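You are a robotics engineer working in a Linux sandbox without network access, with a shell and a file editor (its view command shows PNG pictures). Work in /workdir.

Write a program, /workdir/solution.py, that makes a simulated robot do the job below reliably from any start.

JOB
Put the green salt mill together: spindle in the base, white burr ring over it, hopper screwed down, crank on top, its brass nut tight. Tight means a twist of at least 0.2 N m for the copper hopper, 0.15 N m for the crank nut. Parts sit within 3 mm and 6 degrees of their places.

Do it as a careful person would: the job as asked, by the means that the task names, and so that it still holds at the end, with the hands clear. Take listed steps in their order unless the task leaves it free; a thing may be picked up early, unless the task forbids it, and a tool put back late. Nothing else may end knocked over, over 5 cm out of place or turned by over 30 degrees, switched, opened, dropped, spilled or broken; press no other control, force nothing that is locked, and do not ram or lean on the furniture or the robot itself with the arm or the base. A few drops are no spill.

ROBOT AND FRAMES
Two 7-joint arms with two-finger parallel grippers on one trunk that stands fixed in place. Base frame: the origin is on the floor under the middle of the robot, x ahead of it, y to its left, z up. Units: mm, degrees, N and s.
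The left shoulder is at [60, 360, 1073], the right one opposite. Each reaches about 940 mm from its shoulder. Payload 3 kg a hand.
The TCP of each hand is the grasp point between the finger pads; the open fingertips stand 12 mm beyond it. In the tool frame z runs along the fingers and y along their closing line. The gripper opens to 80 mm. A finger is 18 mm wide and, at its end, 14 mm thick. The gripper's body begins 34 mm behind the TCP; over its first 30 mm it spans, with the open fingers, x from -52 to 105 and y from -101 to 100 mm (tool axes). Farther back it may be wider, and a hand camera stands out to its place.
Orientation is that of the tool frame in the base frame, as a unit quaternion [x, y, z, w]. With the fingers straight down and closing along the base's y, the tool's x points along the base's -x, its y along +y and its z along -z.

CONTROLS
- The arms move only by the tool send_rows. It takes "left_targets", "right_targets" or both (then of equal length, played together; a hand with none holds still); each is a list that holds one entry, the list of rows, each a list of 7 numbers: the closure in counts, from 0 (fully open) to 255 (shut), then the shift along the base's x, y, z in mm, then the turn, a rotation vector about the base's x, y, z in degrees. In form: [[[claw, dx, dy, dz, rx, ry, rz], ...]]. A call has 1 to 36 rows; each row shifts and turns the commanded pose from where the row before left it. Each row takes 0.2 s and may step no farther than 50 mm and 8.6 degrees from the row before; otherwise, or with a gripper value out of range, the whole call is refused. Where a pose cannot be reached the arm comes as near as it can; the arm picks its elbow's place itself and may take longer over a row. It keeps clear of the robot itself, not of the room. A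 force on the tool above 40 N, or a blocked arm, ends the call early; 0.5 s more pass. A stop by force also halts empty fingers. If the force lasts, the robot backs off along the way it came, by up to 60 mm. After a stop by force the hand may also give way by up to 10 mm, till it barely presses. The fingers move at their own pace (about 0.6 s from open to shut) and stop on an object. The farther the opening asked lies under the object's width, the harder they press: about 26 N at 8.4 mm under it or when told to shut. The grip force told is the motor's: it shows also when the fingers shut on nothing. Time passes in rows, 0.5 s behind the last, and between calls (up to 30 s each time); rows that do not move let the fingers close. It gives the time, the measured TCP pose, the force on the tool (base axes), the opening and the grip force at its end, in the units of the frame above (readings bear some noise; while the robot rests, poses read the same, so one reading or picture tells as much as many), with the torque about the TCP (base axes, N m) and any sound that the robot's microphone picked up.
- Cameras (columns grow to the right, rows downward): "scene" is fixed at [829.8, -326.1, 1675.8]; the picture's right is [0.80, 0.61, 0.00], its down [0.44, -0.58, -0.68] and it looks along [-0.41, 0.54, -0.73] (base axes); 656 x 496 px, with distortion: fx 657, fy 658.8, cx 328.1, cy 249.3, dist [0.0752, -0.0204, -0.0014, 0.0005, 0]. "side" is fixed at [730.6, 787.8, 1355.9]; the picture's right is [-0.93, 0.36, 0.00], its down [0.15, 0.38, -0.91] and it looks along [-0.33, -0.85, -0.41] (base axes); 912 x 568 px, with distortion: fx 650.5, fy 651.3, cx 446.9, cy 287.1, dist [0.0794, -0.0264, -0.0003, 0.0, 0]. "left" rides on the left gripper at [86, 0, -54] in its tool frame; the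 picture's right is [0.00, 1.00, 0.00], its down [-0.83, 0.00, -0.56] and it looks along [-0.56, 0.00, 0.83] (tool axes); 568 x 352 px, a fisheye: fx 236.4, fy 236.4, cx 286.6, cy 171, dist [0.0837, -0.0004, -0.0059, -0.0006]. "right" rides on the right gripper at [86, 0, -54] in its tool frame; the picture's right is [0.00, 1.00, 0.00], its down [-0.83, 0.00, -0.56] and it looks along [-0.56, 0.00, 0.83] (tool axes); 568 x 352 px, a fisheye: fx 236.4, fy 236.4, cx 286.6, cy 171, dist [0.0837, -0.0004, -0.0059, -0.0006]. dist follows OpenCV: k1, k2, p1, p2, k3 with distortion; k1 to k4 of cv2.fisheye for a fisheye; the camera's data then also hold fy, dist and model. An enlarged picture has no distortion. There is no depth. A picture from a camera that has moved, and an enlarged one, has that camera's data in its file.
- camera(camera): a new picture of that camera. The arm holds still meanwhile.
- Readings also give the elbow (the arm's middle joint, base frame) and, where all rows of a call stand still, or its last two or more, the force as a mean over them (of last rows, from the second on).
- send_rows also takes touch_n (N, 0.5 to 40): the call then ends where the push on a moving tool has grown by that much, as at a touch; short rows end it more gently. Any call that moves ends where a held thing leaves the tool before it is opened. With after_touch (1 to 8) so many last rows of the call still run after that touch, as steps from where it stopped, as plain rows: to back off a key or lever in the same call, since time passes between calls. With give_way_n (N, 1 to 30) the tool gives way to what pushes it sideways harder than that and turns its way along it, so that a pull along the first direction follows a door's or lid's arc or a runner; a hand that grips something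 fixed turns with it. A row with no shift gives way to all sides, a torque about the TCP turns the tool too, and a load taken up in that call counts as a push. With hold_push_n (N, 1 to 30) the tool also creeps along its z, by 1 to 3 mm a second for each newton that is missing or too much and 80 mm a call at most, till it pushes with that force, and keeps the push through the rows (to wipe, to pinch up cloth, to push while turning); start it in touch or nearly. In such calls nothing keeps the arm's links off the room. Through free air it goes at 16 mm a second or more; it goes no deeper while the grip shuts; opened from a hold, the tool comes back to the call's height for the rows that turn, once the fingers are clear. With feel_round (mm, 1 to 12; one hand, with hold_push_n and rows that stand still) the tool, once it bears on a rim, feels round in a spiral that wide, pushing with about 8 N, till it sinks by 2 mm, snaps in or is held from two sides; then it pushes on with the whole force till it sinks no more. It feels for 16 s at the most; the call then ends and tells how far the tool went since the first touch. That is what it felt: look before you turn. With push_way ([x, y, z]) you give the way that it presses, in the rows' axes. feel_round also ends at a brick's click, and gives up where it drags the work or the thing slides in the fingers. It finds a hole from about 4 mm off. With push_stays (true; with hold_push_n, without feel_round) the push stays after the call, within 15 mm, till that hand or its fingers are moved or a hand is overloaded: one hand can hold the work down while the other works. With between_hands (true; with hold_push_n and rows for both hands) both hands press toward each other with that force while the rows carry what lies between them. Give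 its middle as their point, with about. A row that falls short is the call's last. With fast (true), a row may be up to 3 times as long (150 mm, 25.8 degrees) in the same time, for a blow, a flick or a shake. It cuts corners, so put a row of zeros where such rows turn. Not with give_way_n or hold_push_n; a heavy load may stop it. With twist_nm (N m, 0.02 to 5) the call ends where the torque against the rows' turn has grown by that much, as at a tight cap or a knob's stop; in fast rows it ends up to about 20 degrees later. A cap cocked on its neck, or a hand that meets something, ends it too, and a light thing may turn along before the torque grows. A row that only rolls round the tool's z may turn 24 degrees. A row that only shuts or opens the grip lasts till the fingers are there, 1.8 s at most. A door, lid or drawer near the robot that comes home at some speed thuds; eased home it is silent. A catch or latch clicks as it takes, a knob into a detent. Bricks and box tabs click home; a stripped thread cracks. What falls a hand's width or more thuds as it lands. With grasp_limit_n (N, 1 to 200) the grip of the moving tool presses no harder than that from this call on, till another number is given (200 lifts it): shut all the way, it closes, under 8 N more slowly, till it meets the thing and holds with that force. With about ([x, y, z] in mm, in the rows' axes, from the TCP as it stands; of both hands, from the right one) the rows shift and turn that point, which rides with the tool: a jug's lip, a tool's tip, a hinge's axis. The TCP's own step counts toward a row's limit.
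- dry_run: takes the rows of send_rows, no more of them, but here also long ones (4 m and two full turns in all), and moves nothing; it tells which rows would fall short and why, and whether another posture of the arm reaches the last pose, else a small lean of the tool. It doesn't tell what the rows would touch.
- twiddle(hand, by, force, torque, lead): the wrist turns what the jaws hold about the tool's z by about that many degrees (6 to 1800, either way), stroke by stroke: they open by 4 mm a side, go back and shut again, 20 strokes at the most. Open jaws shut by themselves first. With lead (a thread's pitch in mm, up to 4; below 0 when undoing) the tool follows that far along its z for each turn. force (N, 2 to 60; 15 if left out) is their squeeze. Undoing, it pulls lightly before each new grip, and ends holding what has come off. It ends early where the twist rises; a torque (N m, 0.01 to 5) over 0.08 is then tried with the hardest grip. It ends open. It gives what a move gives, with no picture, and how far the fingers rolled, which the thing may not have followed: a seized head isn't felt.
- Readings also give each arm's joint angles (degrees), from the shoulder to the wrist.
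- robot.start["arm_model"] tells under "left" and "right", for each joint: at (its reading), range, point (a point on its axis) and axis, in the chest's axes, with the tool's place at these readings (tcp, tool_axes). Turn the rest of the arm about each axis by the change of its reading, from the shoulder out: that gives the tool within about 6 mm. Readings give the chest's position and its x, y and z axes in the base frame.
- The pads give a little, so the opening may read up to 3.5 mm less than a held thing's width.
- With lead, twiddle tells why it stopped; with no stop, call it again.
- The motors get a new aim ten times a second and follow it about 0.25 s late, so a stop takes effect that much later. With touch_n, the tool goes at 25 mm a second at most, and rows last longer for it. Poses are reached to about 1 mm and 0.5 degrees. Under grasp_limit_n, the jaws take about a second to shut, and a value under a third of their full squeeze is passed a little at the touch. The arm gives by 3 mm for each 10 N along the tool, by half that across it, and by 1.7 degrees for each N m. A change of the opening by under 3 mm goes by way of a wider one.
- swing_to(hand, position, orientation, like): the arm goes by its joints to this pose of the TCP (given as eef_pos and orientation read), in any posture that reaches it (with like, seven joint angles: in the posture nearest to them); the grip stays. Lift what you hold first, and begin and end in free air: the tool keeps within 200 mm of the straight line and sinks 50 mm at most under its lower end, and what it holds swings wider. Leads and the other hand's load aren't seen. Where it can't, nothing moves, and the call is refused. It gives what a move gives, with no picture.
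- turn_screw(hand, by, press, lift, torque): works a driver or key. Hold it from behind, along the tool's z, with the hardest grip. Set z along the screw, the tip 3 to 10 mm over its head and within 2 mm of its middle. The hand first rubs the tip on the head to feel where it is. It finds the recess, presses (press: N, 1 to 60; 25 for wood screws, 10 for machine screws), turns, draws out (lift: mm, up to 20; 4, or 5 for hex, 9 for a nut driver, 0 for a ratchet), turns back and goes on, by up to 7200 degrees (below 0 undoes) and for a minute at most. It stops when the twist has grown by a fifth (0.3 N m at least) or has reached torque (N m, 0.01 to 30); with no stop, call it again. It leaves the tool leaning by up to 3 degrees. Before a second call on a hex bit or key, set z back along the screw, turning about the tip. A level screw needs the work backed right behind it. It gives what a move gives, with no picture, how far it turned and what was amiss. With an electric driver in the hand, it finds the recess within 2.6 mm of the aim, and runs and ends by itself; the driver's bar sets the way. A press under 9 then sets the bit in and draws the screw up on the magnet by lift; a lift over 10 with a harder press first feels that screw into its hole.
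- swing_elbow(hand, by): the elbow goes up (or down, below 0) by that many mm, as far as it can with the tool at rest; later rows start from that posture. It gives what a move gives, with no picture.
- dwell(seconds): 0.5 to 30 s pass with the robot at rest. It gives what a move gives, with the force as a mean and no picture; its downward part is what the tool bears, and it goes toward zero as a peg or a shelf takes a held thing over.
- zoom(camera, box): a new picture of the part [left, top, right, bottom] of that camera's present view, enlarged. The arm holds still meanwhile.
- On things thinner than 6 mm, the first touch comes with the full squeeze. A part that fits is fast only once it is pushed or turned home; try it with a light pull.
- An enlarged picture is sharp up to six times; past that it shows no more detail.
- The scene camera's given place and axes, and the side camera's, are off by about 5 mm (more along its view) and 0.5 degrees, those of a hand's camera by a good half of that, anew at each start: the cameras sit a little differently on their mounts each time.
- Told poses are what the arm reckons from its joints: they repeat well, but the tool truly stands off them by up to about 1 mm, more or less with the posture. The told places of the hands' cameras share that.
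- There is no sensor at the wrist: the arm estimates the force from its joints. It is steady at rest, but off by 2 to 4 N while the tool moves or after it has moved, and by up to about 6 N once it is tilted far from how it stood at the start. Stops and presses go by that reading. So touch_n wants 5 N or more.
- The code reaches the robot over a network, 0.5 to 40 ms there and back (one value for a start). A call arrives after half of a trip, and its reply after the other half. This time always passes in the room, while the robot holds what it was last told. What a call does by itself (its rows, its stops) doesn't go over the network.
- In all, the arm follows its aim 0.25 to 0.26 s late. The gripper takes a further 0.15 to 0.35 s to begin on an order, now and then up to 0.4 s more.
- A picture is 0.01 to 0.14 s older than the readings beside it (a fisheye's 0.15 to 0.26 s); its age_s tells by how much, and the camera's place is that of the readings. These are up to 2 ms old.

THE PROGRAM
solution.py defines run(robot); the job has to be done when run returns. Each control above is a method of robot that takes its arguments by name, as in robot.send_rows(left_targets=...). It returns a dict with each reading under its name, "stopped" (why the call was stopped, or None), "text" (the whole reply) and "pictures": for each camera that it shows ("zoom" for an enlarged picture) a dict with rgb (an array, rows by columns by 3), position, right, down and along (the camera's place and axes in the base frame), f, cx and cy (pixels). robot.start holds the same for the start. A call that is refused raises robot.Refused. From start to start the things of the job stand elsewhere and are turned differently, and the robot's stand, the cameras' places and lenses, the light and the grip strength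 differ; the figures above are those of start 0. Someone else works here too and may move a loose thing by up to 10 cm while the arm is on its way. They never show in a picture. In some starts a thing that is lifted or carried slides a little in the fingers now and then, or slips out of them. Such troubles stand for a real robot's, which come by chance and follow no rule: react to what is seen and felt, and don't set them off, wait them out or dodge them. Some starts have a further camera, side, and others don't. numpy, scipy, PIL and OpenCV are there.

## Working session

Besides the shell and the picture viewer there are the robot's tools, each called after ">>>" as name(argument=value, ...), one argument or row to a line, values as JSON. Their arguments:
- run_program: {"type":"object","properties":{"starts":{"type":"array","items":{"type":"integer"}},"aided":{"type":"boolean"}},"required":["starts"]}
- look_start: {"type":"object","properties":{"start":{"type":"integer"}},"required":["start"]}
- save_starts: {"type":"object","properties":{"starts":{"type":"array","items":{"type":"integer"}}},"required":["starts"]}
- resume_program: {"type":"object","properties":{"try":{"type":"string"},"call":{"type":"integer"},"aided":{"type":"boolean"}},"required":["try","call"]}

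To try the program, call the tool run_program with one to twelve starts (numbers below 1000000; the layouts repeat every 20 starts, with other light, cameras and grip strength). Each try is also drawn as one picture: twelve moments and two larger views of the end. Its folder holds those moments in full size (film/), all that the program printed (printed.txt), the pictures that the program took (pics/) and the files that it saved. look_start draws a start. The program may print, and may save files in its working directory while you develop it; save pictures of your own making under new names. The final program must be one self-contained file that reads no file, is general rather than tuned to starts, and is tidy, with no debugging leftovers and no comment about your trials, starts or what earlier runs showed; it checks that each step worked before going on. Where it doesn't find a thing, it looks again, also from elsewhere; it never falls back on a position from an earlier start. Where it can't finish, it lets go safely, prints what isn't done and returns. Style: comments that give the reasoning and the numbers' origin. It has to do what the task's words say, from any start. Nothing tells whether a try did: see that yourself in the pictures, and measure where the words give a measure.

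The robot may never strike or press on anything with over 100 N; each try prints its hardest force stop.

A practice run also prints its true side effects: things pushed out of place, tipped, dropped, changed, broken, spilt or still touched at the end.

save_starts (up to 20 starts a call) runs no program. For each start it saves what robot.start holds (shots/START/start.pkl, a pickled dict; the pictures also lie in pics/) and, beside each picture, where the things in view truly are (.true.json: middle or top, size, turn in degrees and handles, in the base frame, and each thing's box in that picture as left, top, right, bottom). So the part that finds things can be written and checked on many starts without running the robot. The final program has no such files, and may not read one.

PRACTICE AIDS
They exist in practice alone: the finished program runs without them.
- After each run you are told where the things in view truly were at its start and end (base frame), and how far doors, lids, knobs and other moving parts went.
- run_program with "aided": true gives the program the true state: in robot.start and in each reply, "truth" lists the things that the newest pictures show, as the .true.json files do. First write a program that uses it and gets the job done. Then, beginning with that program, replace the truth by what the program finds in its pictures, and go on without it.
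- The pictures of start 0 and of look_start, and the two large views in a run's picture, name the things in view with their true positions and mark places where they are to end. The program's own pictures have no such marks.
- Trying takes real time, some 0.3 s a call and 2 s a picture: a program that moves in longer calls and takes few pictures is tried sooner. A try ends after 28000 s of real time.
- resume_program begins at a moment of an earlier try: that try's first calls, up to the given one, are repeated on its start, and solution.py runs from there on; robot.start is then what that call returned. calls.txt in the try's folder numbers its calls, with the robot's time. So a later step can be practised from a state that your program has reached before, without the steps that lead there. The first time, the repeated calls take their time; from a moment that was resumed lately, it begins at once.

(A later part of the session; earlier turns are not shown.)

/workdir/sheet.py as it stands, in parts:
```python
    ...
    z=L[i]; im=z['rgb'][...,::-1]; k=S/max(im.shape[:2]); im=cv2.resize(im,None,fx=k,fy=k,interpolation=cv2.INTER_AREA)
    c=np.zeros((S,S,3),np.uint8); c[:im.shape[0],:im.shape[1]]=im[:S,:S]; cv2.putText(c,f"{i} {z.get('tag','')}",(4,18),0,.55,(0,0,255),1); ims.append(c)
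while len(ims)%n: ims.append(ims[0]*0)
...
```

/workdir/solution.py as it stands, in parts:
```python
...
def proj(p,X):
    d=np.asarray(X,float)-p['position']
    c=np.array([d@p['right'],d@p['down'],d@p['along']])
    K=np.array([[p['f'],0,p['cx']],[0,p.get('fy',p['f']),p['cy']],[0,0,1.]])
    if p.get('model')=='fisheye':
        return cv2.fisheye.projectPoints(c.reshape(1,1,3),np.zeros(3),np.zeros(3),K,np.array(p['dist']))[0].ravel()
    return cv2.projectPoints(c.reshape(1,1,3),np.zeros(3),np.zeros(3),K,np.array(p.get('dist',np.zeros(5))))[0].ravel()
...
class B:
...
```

View /workdir/v/a.png

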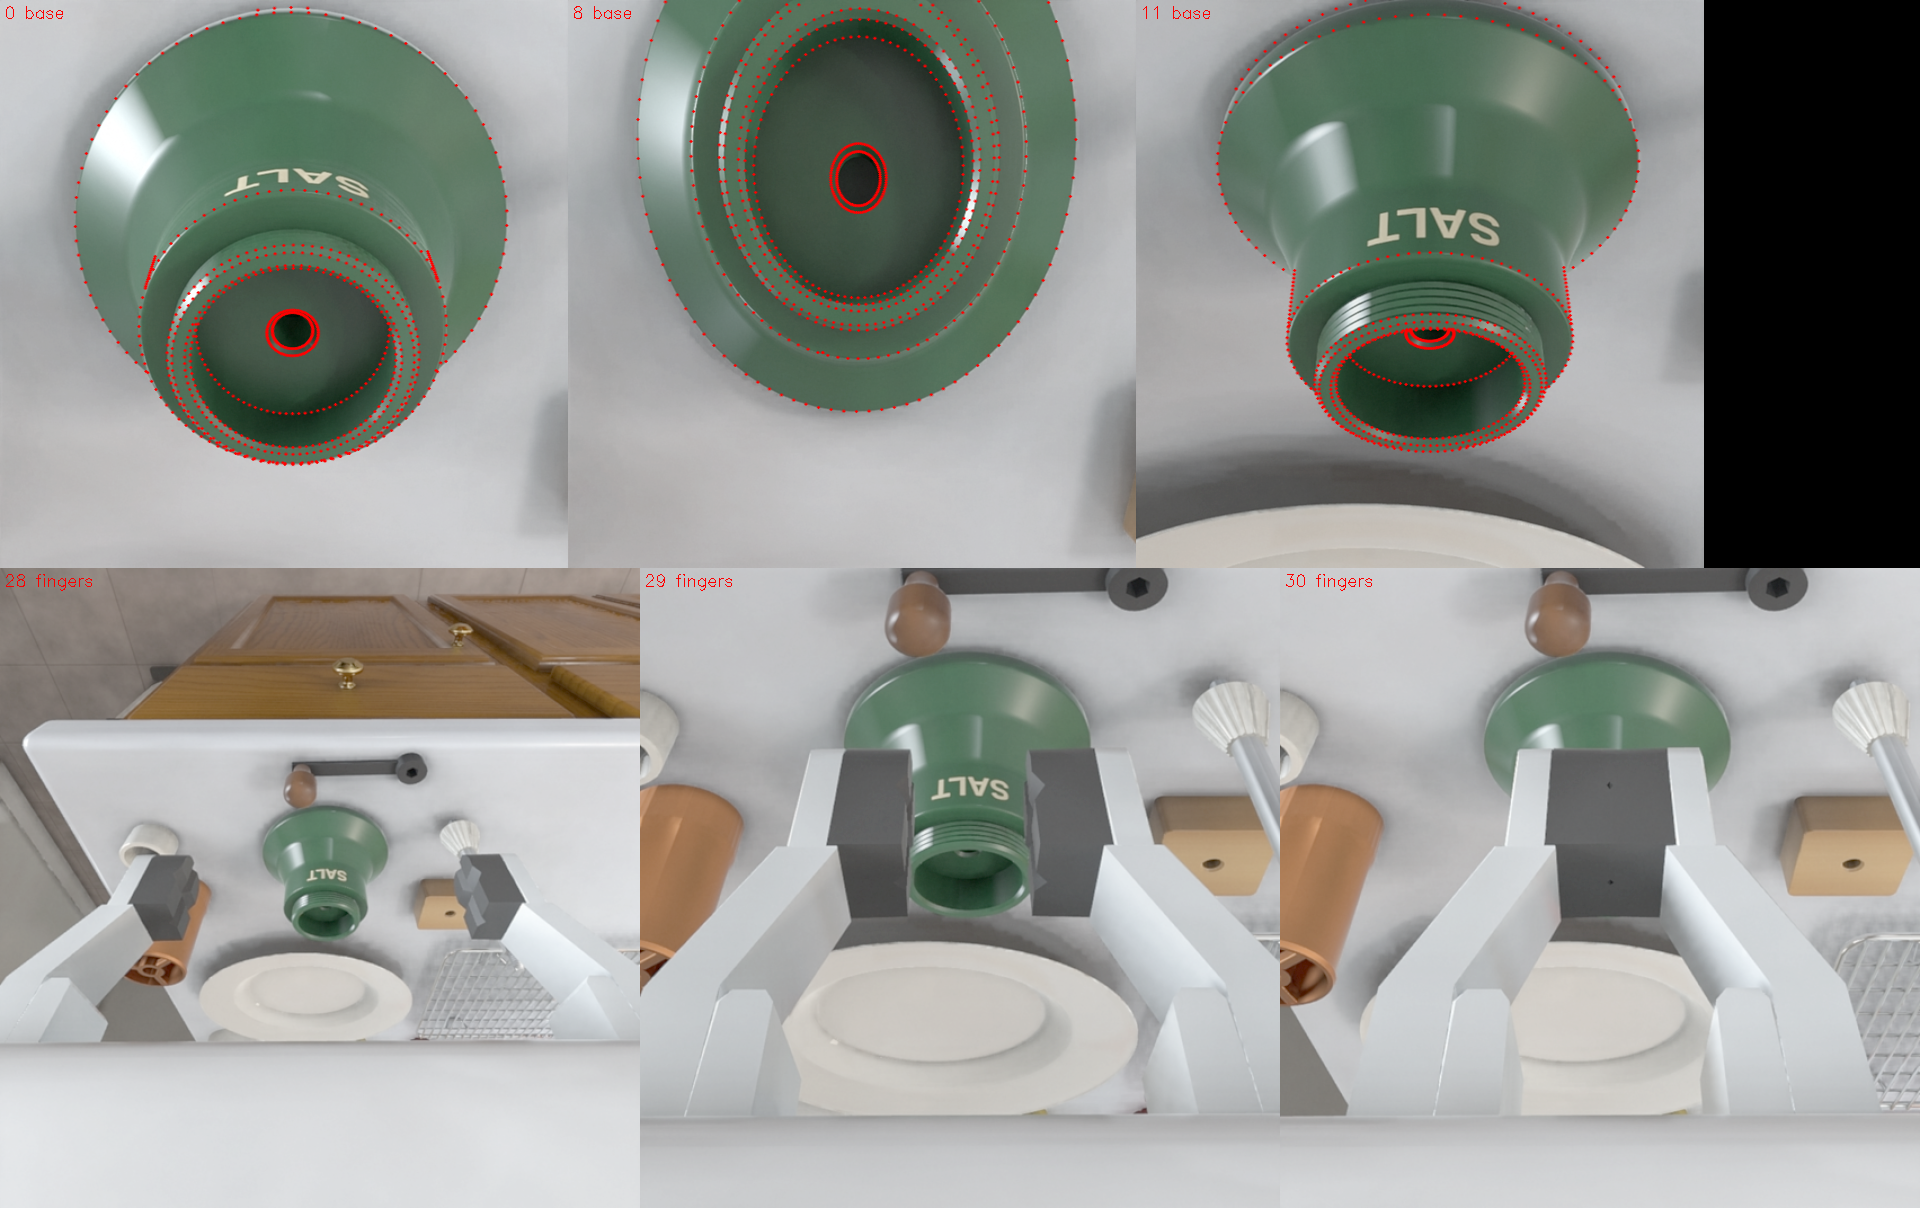

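```bash
cd /workdir
mkdir -p src; cat > src/0_head.py <<'E'
"""Put the salt mill together: spindle, burr ring, hopper, crank, nut."""
import itertools

import cv2
import numpy as np
from scipy.optimize import least_squares
from scipy.spatial.transform import Rotation

EX, EY, EZ = np.eye(3)


E
cat > src/1_geometry.py <<'E'
# ---------------------------------------------------------------------------
# Poses
# ---------------------------------------------------------------------------

def unit(v):
    v = np.asarray(v, float)
    return v / np.maximum(np.linalg.norm(v, axis=-1, keepdims=True), 1e-9)


def turn(vector):
    """Rotation matrix (or a stack of them) of a rotation vector in degrees."""
    return Rotation.from_rotvec(np.array(vector, float), degrees=True).as_matrix()


def turn_of(matrix):
    return Rotation.from_matrix(matrix).as_rotvec(degrees=True)


def angle_between(a, b):
    return float(np.degrees(np.arccos(np.clip(unit(a) @ unit(b), -1, 1))))


def swing(a, b):
    """The shortest rotation that takes direction a to direction b."""
    return turn(unit(np.cross(a, b)) * angle_between(a, b))


def bearing(v):
    return float(np.degrees(np.arctan2(v[1], v[0])))


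def heading(degrees):
    return turn(EZ * degrees) @ EX


def wrap(angle, period=360.0):
    return (angle + period / 2) % period - period / 2


def apart(a, b):
    """Distance seen from above."""
    return float(np.hypot(a[0] - b[0], a[1] - b[1]))


class Pose:
    """A place p and axes R. Called with points, it takes them to the parent frame."""

    def __init__(self, p=(0, 0, 0), R=np.eye(3)):
        self.p, self.R = np.array(p, float), np.array(R, float)

    def __call__(self, points):
        return np.asarray(points, float) @ self.R.T + self.p

    def __matmul__(self, other):
        return Pose(self(other.p), self.R @ other.R)

    def inverse(self):
        return Pose(-self.R.T @ self.p, self.R.T)

    def shifted(self, by):
        return Pose(self.p + by, self.R)

    def turned(self, vector, about):
        R = turn(vector)
        return Pose(R @ (self.p - about) + about, R @ self.R)

    @property
    def axis(self):
        return self.R[:, 2]


# ---------------------------------------------------------------------------
# What the parts look like (mm; each in its own frame, z up from its foot).
# All sizes were measured from enlarged hand camera pictures.
# ---------------------------------------------------------------------------

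class Shape:
    """A thing as the edges that a camera sees of it.

    bodies: (x, outline) of solids of revolution; they hide what is behind them
    rims:   (x, radius, z) of circular edges
    flanks: (x, r0, z0, r1, z1) of cylinders and cones, seen by their two sides
    lines:  (from, to) of straight edges
    boxes:  (low corner, high corner) of further solids
    """
    CELL = 0.125

    def __init__(self, bodies=(), rims=(), flanks=(), lines=(), boxes=()):
        self.flanks, self.boxes = flanks, boxes
        self.bodies = [(x, self._filled(outline)) for x, outline in bodies]
        points, tangents = [np.zeros((0, 3))], [np.zeros((0, 3))]
        for x, r, z in rims:
            a = np.linspace(0, 2 * np.pi, int(np.clip(4 * r, 24, 100)), endpoint=False)
            points.append(np.c_[x + r * np.cos(a), r * np.sin(a), z + 0 * a])
            tangents.append(np.c_[-np.sin(a), np.cos(a), 0 * a])
        for a, b in lines:
            along = self._along(a, b)
            points.append(along[0])
            tangents.append(along[1])
        self.points, self.tangents = np.vstack(points), np.vstack(tangents)

    @staticmethod
    def _along(a, b):
        a, b = np.array(a, float), np.array(b, float)
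        n = int(np.clip(np.linalg.norm(b - a) / 1.2, 5, 40))
        return a + (np.arange(n)[:, None] + 1) / (n + 1) * (b - a), np.tile(unit(b - a), (n, 1))

    def _filled(self, outline):
        """The body's section, shrunk by 0.4 mm so that it does not hide its own edges."""
        corners = np.round(np.array(outline) / self.CELL).astype(np.int32)
        width, height = corners.max(0) + 2
        half = cv2.fillPoly(np.zeros((height, width), np.uint8), [corners], 1)
        whole = cv2.erode(np.hstack([half[:, ::-1], half]), np.ones((7, 7)), borderValue=0)
        return whole[:, width:] > 0

    def hides(self, points, eye):
        way = unit(eye - points)
        hidden = np.zeros(len(points), bool)
        for x, section in self.bodies:
            nearest = ((np.array([x, 0, 0]) - points)[:, :2] * way[:, :2]).sum(1)
            nearest /= np.maximum((way[:, :2] ** 2).sum(1), 1e-6)
            first = np.clip(nearest - 90, 0.5, 60)
            steps = (first[:, None] + np.arange(0, 150, 0.75))[..., None]
            q = (points[:, None] + steps * way[:, None]).astype(np.float32) / self.CELL
            r = np.hypot(q[..., 0] - x / self.CELL, q[..., 1]).astype(int)
            z = q[..., 2].astype(int)
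            hidden |= section[np.clip(z, 0, len(section) - 1),
                              np.minimum(r, section.shape[1] - 1)].any(1)
        for low, high in self.boxes:
            with np.errstate(divide="ignore", invalid="ignore"):
                a, b = (np.array(low) - points) / way, (np.array(high) - points) / way
            enters, leaves = np.minimum(a, b).max(1), np.maximum(a, b).min(1)
            hidden |= leaves > np.maximum(enters, 0) + 0.5
        return hidden

    def edges(self, pose, eye, blockers=()):
        """Points and tangents, in the shape's frame, of the edges in sight of the eye."""
        own_eye = pose.inverse()(eye)
        points, tangents = [self.points], [self.tangents]
        for x, r0, z0, r1, z1 in self.flanks:
            dx, dy, height = own_eye - (x, 0, z0)
            grazing = (r0 + (r1 - r0) * height / (z1 - z0)) / max(np.hypot(dx, dy), 1e-6)
            for side in (-1, 1) if abs(grazing) < 1 else ():
                a = np.arctan2(dy, dx) + side * np.arccos(grazing)
                along = self._along((x + r0 * np.cos(a), r0 * np.sin(a), z0),
                                    (x + r1 * np.cos(a), r1 * np.sin(a), z1))
                points.append(along[0])
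                tangents.append(along[1])
        points, tangents = np.vstack(points), np.vstack(tangents)
        seen = ~self.hides(points, own_eye)
        for shape, place in blockers:
            seen &= ~shape.hides((place.inverse() @ pose)(points), place.inverse()(eye))
        return points[seen], tangents[seen]


def hexagon(across_flats, z, turned=0.0):
    corners = [heading(turned + 60 * k) * across_flats / np.sqrt(3) + EZ * z for k in range(7)]
    return list(zip(corners, corners[1:]))


E
cat > src/2_shapes.py <<'E'
BASE = Shape(
    bodies=[(0, [(0, 0), (54, 0), (55, 1), (55, 9), (40, 22), (32, 40), (32, 59), (25, 59),
                 (25, 69), (24, 70), (21.5, 70), (20.5, 69), (20.5, 56), (5.5, 56), (4.3, 55),
                 (4.3, 40), (0, 40)])],
    rims=[(0, 54.7, 0.8), (0, 54.9, 9.2), (0, 31.9, 59), (0, 25, 68.9), (0, 24, 70),
          (0, 21.5, 70), (0, 20.4, 68.9), (0, 20.5, 56), (0, 5.5, 56), (0, 4.3, 54.9)],
    flanks=[(0, 32, 40, 32, 59)])
SPINDLE = Shape(
    bodies=[(0, [(0, 0), (3, 0), (4, 1), (4, 13), (15, 13), (7.5, 33), (6, 33), (6, 97.6),
                 (4, 97.6), (4, 107), (3, 107), (3, 115.6), (2, 116.7), (0, 116.7)])],
    rims=[(0, 15.05, 13.1), (0, 6, 97.6), (0, 2, 116.7)],
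    flanks=[(0, 4, 1, 4, 13), (0, 15, 13, 8, 33), (0, 6, 33, 6, 97.6),
            (0, 4.3, 97.6, 4.3, 106), (0, 2.9, 108, 2.9, 115)])
RING = Shape(
    bodies=[(0, [(15.5, 0), (19, 0), (20, 1), (20, 21), (19.3, 22), (16, 22), (14, 10)])],
    rims=[(0, 20, 1), (0, 20, 21), (0, 19.3, 22), (0, 15.95, 22)],
    flanks=[(0, 20, 1, 20, 21)])
HOPPER = Shape(
    bodies=[(0, [(25.5, 0), (29, 0), (29, 17), (27.5, 20), (27.5, 70), (28.5, 72), (27.8, 74),
                 (25.7, 74), (25.7, 30), (16, 14), (25.5, 12)])],
    rims=[(0, 29, 0), (0, 28.45, 71.9), (0, 27.8, 74), (0, 25.75, 74), (0, 10.5, 74),
          (0, 6.6, 74)],
    flanks=[(0, 29, 0, 29, 17), (0, 27.45, 20, 27.45, 70)])
NUT = Shape(
    bodies=[(0, [(0, 0), (12, 0), (12, 12), (7, 17), (0, 17)])],
    rims=[(0, 12, 0.8), (0, 12, 12), (0, 7, 17)],
    flanks=[(0, 12, 1, 12, 12)])
E
cat > src/3_vision.py <<'E'


# ---------------------------------------------------------------------------
# Seeing: shapes are matched to the edges of a picture. Only an edge's
# direction counts, so the light and the colour cast do not matter.
# ---------------------------------------------------------------------------

def sample(image, where):
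    """The image's values at an (n, m, 2) array of pixel places; zero outside it."""
    where = np.asarray(where, np.float32)
    return np.vstack([cv2.remap(image, where[k:k + 30000], None, cv2.INTER_LINEAR)
                      for k in range(0, len(where), 30000)])


def camera_pose(picture):
    axes = np.array([picture["right"], picture["down"], picture["along"]], float).T
    return Pose(picture["position"], Rotation.from_matrix(axes).as_matrix())


class View:
    """A picture with its camera; blockers are (shape, pose) of what stands in the way."""

    def __init__(self, picture):
        self.rgb = np.asarray(picture["rgb"])
        self.camera = camera_pose(picture)
        self.focal = np.array([picture["f"], picture.get("fy", picture["f"])], np.float32)
        self.centre = np.array([picture["cx"], picture["cy"]], np.float32)
        self.model, self.dist = picture.get("model"), picture.get("dist")
        self.blockers, self.tool = [], None
        # The root evens out the contrast of black, green and white parts.
        self.tones = np.sqrt(self.rgb.astype(np.float32) / 255 + 0.01)
        self._fields = {}

    def project(self, points):
        q = (np.asarray(points, np.float32) - self.camera.p.astype(np.float32)) \
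            @ self.camera.R.astype(np.float32)
        xy = q[..., :2] / np.maximum(q[..., 2:], 1e-3)
        if self.model is not None:
            k = [float(v) for v in self.dist]
            r = np.maximum(np.linalg.norm(xy, axis=-1, keepdims=True), 1e-6)
            if self.model == "fisheye":
                a = np.arctan(r)
                xy = xy / r * a * np.polyval(k[::-1] + [1], a * a)
            else:
                r2, x, y = np.minimum(r * r, 2), xy[..., :1], xy[..., 1:]
                xy = xy * np.polyval([k[4], k[1], k[0], 1], r2) + np.concatenate(
                    [2 * k[2] * x * y + k[3] * (r2 + 2 * x * x),
                     2 * k[3] * x * y + k[2] * (r2 + 2 * y * y)], axis=-1)
        return xy * self.focal + self.centre

    def contains(self, pixels, margin=3):
        return ((pixels >= margin) & (pixels < np.array(self.rgb.shape[1::-1]) - margin)).all(-1)

    def scale(self, point):
        """Pixels for each mm at that point."""
        offset = point - self.camera.p
        depth = np.linalg.norm(offset) if self.model == "fisheye" else offset @ self.camera.axis
        return float(self.focal[0] / max(depth, 20))

    def normals(self, points, tangents):
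        along = unit(self.project(points + 0.25 * tangents) - self.project(points - 0.25 * tangents))
        return along[..., ::-1] * (-1, 1)

    def field(self, spread):
        """Edge directions as doubled angles, of length up to 1, smeared over spread pixels."""
        spread = 2 ** (round(2 * np.log2(spread)) / 2) if spread > 0.8 else 0
        if 0 not in self._fields:
            smooth = cv2.GaussianBlur(self.tones, (0, 0), 0.9)
            gx = cv2.Sobel(smooth, cv2.CV_32F, 1, 0) / 8
            gy = cv2.Sobel(smooth, cv2.CV_32F, 0, 1) / 8
            power = (gx * gx + gy * gy).sum(2)
            # Most of any picture is blank, so the median is its grain.
            grain = 6 * np.median(power) + 1e-5
            self._fields[0] = (np.dstack([(gx * gx - gy * gy).sum(2), (2 * gx * gy).sum(2)])
                               / (power + grain)[..., None]).astype(np.float32)
        if spread not in self._fields:
            self._fields[spread] = cv2.GaussianBlur(self._fields[0], (0, 0), spread)
        return self._fields[spread]

    def agreement(self, points, tangents, slack=0.0):
        """For (n, m, 3) edge points: how well the picture's edges run along them, -1 to 1."""
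        normal = self.normals(points, tangents)
        found = sample(self.field(slack * self.scale(points.reshape(-1, 3).mean(0))),
                       self.project(points))
        return (found[..., 0] * (normal[..., 0] ** 2 - normal[..., 1] ** 2)
                + found[..., 1] * 2 * normal[..., 0] * normal[..., 1])

    def nearest_edges(self, pixels, normals, reach):
        """Offset along each normal to the best edge within reach pixels, and its weight."""
        steps = np.arange(-reach - 1, reach + 1.01, 0.5)
        if "smooth" not in self._fields:
            self._fields["smooth"] = cv2.GaussianBlur(self.tones, (0, 0), 1.0)
        values = sample(self._fields["smooth"], pixels[:, None] + steps[:, None] * normals[:, None])
        slope, steps = np.linalg.norm(values[:, 2:] - values[:, :-2], axis=2), steps[1:-1]
        peaks = slope[:, 1:-1] * ((slope[:, 1:-1] >= slope[:, 2:]) & (slope[:, 1:-1] > slope[:, :-2]))
        best = (peaks * np.exp(-0.5 * (steps[1:-1] / reach) ** 2)).argmax(1)
        rows = np.arange(len(pixels))
        a, b, c = slope[rows, best], slope[rows, best + 1], slope[rows, best + 2]
        offset = steps[best + 1] + np.clip(0.25 * (a - c) / np.minimum(a - 2 * b + c, -1e-9), -0.5, 0.5)
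        there = sample(self.field(0), (pixels + offset[:, None] * normals)[:, None])[:, 0]
        along = (there[:, 0] * (normals[:, 0] ** 2 - normals[:, 1] ** 2)
                 + there[:, 1] * 2 * normals[:, 0] * normals[:, 1])
        return offset, np.clip(along, 0, 1) ** 2 * (peaks[rows, best] > 0)

    def edges_of(self, shape, pose):
        points, tangents = shape.edges(pose, self.camera.p, self.blockers)
        inside = self.contains(self.project(pose(points)))
        return points[inside], tangents[inside]


class Freedom:
    """One way in which a pose is unsure: a shift along, or with `about` a turn round, a way.

    span is how far to search on either side; the fit takes half of it as the likely error.
    """

    def __init__(self, way, span, about=None):
        self.way, self.span, self.about = unit(way), span, about

    def moved(self, pose, by):
        if self.about is None:
            return pose.shifted(self.way * by)
        return pose.turned(self.way * by, self.about)

    def rate(self, points):
        if self.about is None:
            return np.tile(self.way, (len(points), 1))
        return np.cross(self.way, points - self.about) * np.pi / 180


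def shifts(*spans, axes=np.eye(3)):
    return [Freedom(axes[:, k], span) for k, span in enumerate(spans) if span]


def match(shape, pose, views):
    """The share of the shape's visible edges that the pictures confirm."""
    scores = []
    for view in views:
        points, tangents = view.edges_of(shape, pose)
        if len(points):
            scores.append(view.agreement(pose(points)[None], (tangents @ pose.R.T)[None])[0])
    return float(np.hstack(scores).mean()) if sum(map(len, scores)) > 15 else 0.0


def scan(shape, pose, views, freedoms, step, keep=1):
    """The best poses on a grid whose neighbours lie about step mm apart."""
    edges = [(view, *view.edges_of(shape, pose)) for view in views]
    edges = [(view, points[::1 + len(points) // 150], tangents[::1 + len(points) // 150])
             for view, points, tangents in edges if len(points)]
    if not edges:
        return [pose]
    cloud = pose(np.vstack([points for _, points, _ in edges]))
    R, p, sizes = pose.R[None], pose.p[None], []
    for freedom in freedoms:
        speed = np.sqrt((freedom.rate(cloud) ** 2).sum(1).mean())
        n = int(round(freedom.span * speed / step))
        moves = [freedom.moved(Pose(), by)
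                 for by in np.linspace(-1, 1, 2 * n + 1) * freedom.span * (n > 0)]
        turns, places = np.array([m.R for m in moves]), np.array([m.p for m in moves])
        p = (np.einsum("mij,nj->nmi", turns, p) + places).reshape(-1, 3)
        R = np.einsum("mij,njk->nmik", turns, R).reshape(-1, 3, 3)
        sizes.append(len(moves))
    score = np.zeros(len(p))
    for view, points, tangents in edges:
        for k in range(0, len(p), 4000):
            axes = R[k:k + 4000].transpose(0, 2, 1)
            score[k:k + 4000] += view.agreement(points @ axes + p[k:k + 4000, None],
                                                tangents @ axes, 0.6 * step).sum(1)
    cells = np.array(np.unravel_index(np.arange(len(p)), sizes)).T
    best = []
    while len(best) < keep and np.isfinite(score.max()):
        k = score.argmax()
        best.append(Pose(p[k], R[k]))
        score[np.abs(cells - cells[k]).max(1) <= 1] = -np.inf
    return best


def refine(shape, pose, views, freedoms, reach):
    """Draw the shape's edges onto the nearest picture edges, from reach mm down to 0.3."""
    total = np.zeros(len(freedoms))
    likely = np.diag([2 / freedom.span for freedom in freedoms])
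    edges = [(view, *view.edges_of(shape, pose)) for view in views]
    for width in np.geomspace(max(reach, 0.3), 0.3, 5):
        rates, offsets, weights = [], [], []
        for view, points, tangents in edges:
            if len(points) < 5:
                continue
            points, scale = pose(points), view.scale(pose(points).mean(0))
            pixels, normals = view.project(points), view.normals(points, tangents @ pose.R.T)
            offset, weight = view.nearest_edges(pixels, normals, max(2, round(width * scale)))
            noise = max(0.6, 0.25 * width * scale)
            rates.append(np.array([((view.project(points + 0.1 * freedom.rate(points)) - pixels)
                                    * normals).sum(1) * 10 for freedom in freedoms]).T / noise)
            offsets.append(offset / noise)
            weights.append(weight)
        if not rates:
            break
        rates, offsets, weights = np.vstack(rates), np.hstack(offsets), np.hstack(weights)
        move = np.zeros(len(freedoms))
        for _ in range(8):
            # Neighbouring points err alike, so each counts as a tenth of a measurement.
            w = np.sqrt(0.1 * weights / (1 + (rates @ move - offsets) ** 2))
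            move = np.linalg.lstsq(np.vstack([rates * w[:, None], likely]),
                                   np.r_[offsets * w, -likely @ total], rcond=None)[0]
        for freedom, by in zip(freedoms, move):
            pose = freedom.moved(pose, by)
        total += move
    return pose


def fit(shape, guess, views, freedoms, step=1.0, keep=4):
    """The pose near the guess that suits the pictures best, and how well it does."""
    poses = [refine(shape, pose, views, freedoms, step)
             for pose in scan(shape, guess, views, freedoms, step, keep)]
    scores = [match(shape, pose, views) for pose in poses]
    pose = refine(shape, poses[int(np.argmax(scores))], views, freedoms, 0.4)
    return pose, match(shape, pose, views)


E
cat > build.sh <<'E'
#!/bin/bash
cd /workdir; cat src/*.py "$@" > solution.py; cat src/*.py > lib.py
E
chmod +x build.sh; ./build.sh
cat > dev.py <<'E'
from lib import *
import pickle
K0=Pose([-.86,.94,.81],turn([.2,-.12,-.17]).T)
def V0(z):
    v=View(z); v.camera=v.camera@K0; return v
def draw(view,items,tag='',gamma=.7):
    im=(255*(view.rgb/255)**gamma).astype(np.uint8)
    for (shape,pose),col in zip(items,[(255,0,0),(0,255,255),(255,0,255),(255,255,0),(0,255,0),(0,0,255),(255,128,0)]*3):
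        P,_=view.edges_of(shape,pose)
        for u in view.project(pose(P)): cv2.circle(im,tuple(np.round(u*16).astype(int).tolist()),12,col,-1,cv2.LINE_AA,4)
    return dict(rgb=im,tag=tag)
def sheet(L,n,S=500,out='v/a.png'):
    ims=[]
    for i,z in enumerate(L):
        im=z['rgb'][...,::-1]; k=S/max(im.shape[:2]); im=cv2.resize(im,None,fx=k,fy=k,interpolation=cv2.INTER_AREA)
        c=np.zeros((S,S,3),np.uint8); c[:im.shape[0],:im.shape[1]]=im[:S,:S]; cv2.putText(c,f"{i} {z.get('tag','')}",(4,18),0,.5,(0,0,255),1); ims.append(c)
    while len(ims)%n: ims.append(ims[0]*0)
    cv2.imwrite(out,np.vstack([np.hstack(ims[k:k+n]) for k in range(0,len(ims),n)]))
def tune(make,x0,views,pose_of,ws=(1,.7,.5,.4,.3,.3),sig=1.):
    """fit shape params: make(x)->Shape, pose_of(x,view)->Pose"""
    x=np.array(x0,float)
    for w in ws:
        A=[];B=[]
        for v in views:
            sh=make(x,v); po=pose_of(x,v); P,T=v.edges_of(sh,po); 
            if len(P)<3: continue
            P=po(P); n=v.normals(P,T@po.R.T); u=v.project(P); d,wt=v.nearest_edges(u,n,max(2,round(w*v.scale(P.mean(0)))))
            J=[]
            for e in np.eye(len(x)):
                s2=make(x+.05*e,v); p2=pose_of(x+.05*e,v); s2.bodies=[]; s2.boxes=[]; Q,_=s2.edges(p2,v.camera.p); Q=p2(Q)
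                j=np.linalg.norm(P[:,None]-Q[None],axis=2).argmin(1); J.append(((v.project(Q[j])-u)*n).sum(1)/.05)
            A.append(np.array(J).T*np.sqrt(wt)[:,None]); B.append(d*np.sqrt(wt))
        A=np.vstack(A);B=np.hstack(B); m=np.zeros(len(x))
        for it in range(10):
            W=1/np.sqrt(1+(A@m-B)**2); m=np.linalg.lstsq(np.vstack([A*W[:,None],np.eye(len(x))/sig]),np.r_[B*W,(x0-x)/sig],rcond=None)[0]
        x=x+m
    return x
E
cat > t1.py <<'E'
from dev import *
G=pickle.load(open('geo.pkl','rb')); out=[]
vs=[V0(z) for z in G if z['tag']=='crank']
def mk(x,v=None):
    r,h,af,aw,at,L,kr,kz0,kz1,end,ht=x[3:]
    return Shape(bodies=[(0,[(4,0),(r,0),(r,h),(4,h)]),(L,[(0,4),(6.5,4),(7,12),(kr,19),(kr,32),(6,37.5),(0,38)])],rims=[(0,r,0),(0,r,h)],flanks=[(0,r,0,r,h),(L,kr,kz0,kr,kz1)],
      lines=hexagon(af,h,ht)+[((10,s*aw,z),(end,s*aw,z)) for s in(-1,1) for z in(0,at)]+[((end,-aw,z),(end,aw,z)) for z in(0,at)],boxes=[((8,-aw+.3,.3),(end-.3,aw-.3,at-.3))])
x0=np.array([435.3,216,-89,11,10,8.4,6.5,4,78,11.5,20,31,85,0])
po=lambda x,v=None:Pose([x[0],x[1],918],turn(EZ*x[2]))
p,s=fit(mk(x0),po(x0),vs,[Freedom(EZ,5,po(x0).p)]+shifts(5,5)); print(p.p,bearing(p.R[:,0]),s); x0[:2]=p.p[:2]; x0[2]=bearing(p.R[:,0])
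x=tune(mk,x0,vs,po,ws=(1.5,1.5,1,.7,.5,.4,.3)); print(np.round(x,2),match(mk(x),po(x),vs))
out+=[draw(v,[(mk(x),po(x))],gamma=.5) for v in vs[:3]]
vs=[V0(G[i]) for i in (28,30,32,34)]
def mk(x,v=None):
    af,z0,z1,af2,z2=x[3:]
    hx=hexagon(af,z0)
    return Shape(bodies=[(0,[(0,0),(6,0),(6,97.6),(4.1,97.6),(4.1,106),(2.9,107),(2.9,115.6),(2,116.7),(0,116.7)])],rims=[(0,6,97.6),(0,2,116.7)],lines=hx+hexagon(af,z1)+hexagon(af2,z2)+[(a,a+EZ*(z1-z0)) for a,_ in hx])
x0=np.array([493.7,262.75,-29,8,97.6,106.3,6.5,107.2])
p,s=fit(mk(x0),po(x0),vs,[Freedom(EZ,30,po(x0).p)]+shifts(1,1),step=.25); print(p.p,bearing(p.R[:,0]),s); x0[2]=bearing(p.R[:,0])
x=tune(mk,x0,vs,po,ws=(.6,.5,.4,.3,.3)); print(np.round(x,2),match(mk(x),po(x),vs))
out+=[draw(v,[(mk(x),po(x))],gamma=1.5) for v in vs[:3]]
L=pickle.load(open('runs/005_start0/log.pkl','rb'))[28:31]; vs=[]
for z in L:
    v=V0(z); v.tool=Pose(z['tcp'],Rotation.from_quat(z['quat']).as_matrix()); v.w=z['width']; vs.append(v); print((v.tool.inverse()@v.camera).p)
def mk(x,v):
    t,t2,a,z0,z1,z2,y0,t3=x; ls=[]
    for s in(-1,1):
        f=lambda X,Y,Z:(X,y0+s*(v.w/2+Y),Z)
        ls+=[(f(a,t,z0),f(a,t2,z1)),(f(a,t,z0),f(-9,t3,z2)),(f(a,1,z1),f(a,t2,z1)),(f(-9,1,z2),f(-9,t3,z2)),(f(a,1,z0),f(a,t,z0))]
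    return Shape(lines=ls)
x0=np.array([8,7.6,9,-7,9,-7,0,7.5])
x=tune(mk,x0,vs,lambda x,v:v.tool,ws=(2.5,2,1.5,1,.6,.5,.4,.3,.3)); print(np.round(x,2),[match(mk(x,v),v.tool,[v]) for v in vs])
out+=[draw(v,[(mk(x,v),v.tool)],gamma=.5) for v in vs]
sheet(out,3,568)
E
python3 t1.py
```

```text
[434.53188126 217.23351448 918.        ] -88.23221206784359 0.7416583492254611
[ 4.3429e+02  2.1717e+02 -8.8610e+01  1.0900e+01  1.0340e+01  8.4100e+00
  5.9400e+00  4.2500e+00  7.9770e+01  1.1290e+01  2.0000e+01  3.1000e+01
  8.7220e+01 -1.4000e-01] 0.8385941645141798
[493.60628181 262.76604162 918.        ] -58.72299606379703 0.49470762448331623
[493.59 262.76 -58.86   8.15  97.82 106.78   6.67 107.8 ] 0.6225857242725236
[ 85.80427603  -0.84227188 -54.16464962]
[ 85.70333352  -0.95079271 -54.06475065]
[ 85.80325162  -0.95088252 -54.06397517]
[ 8.08  8.19 11.33 -6.26  8.22 -8.2  -0.04  4.98] [0.782679845387957, 0.2567856519514579, 0.5375679255168463]
```

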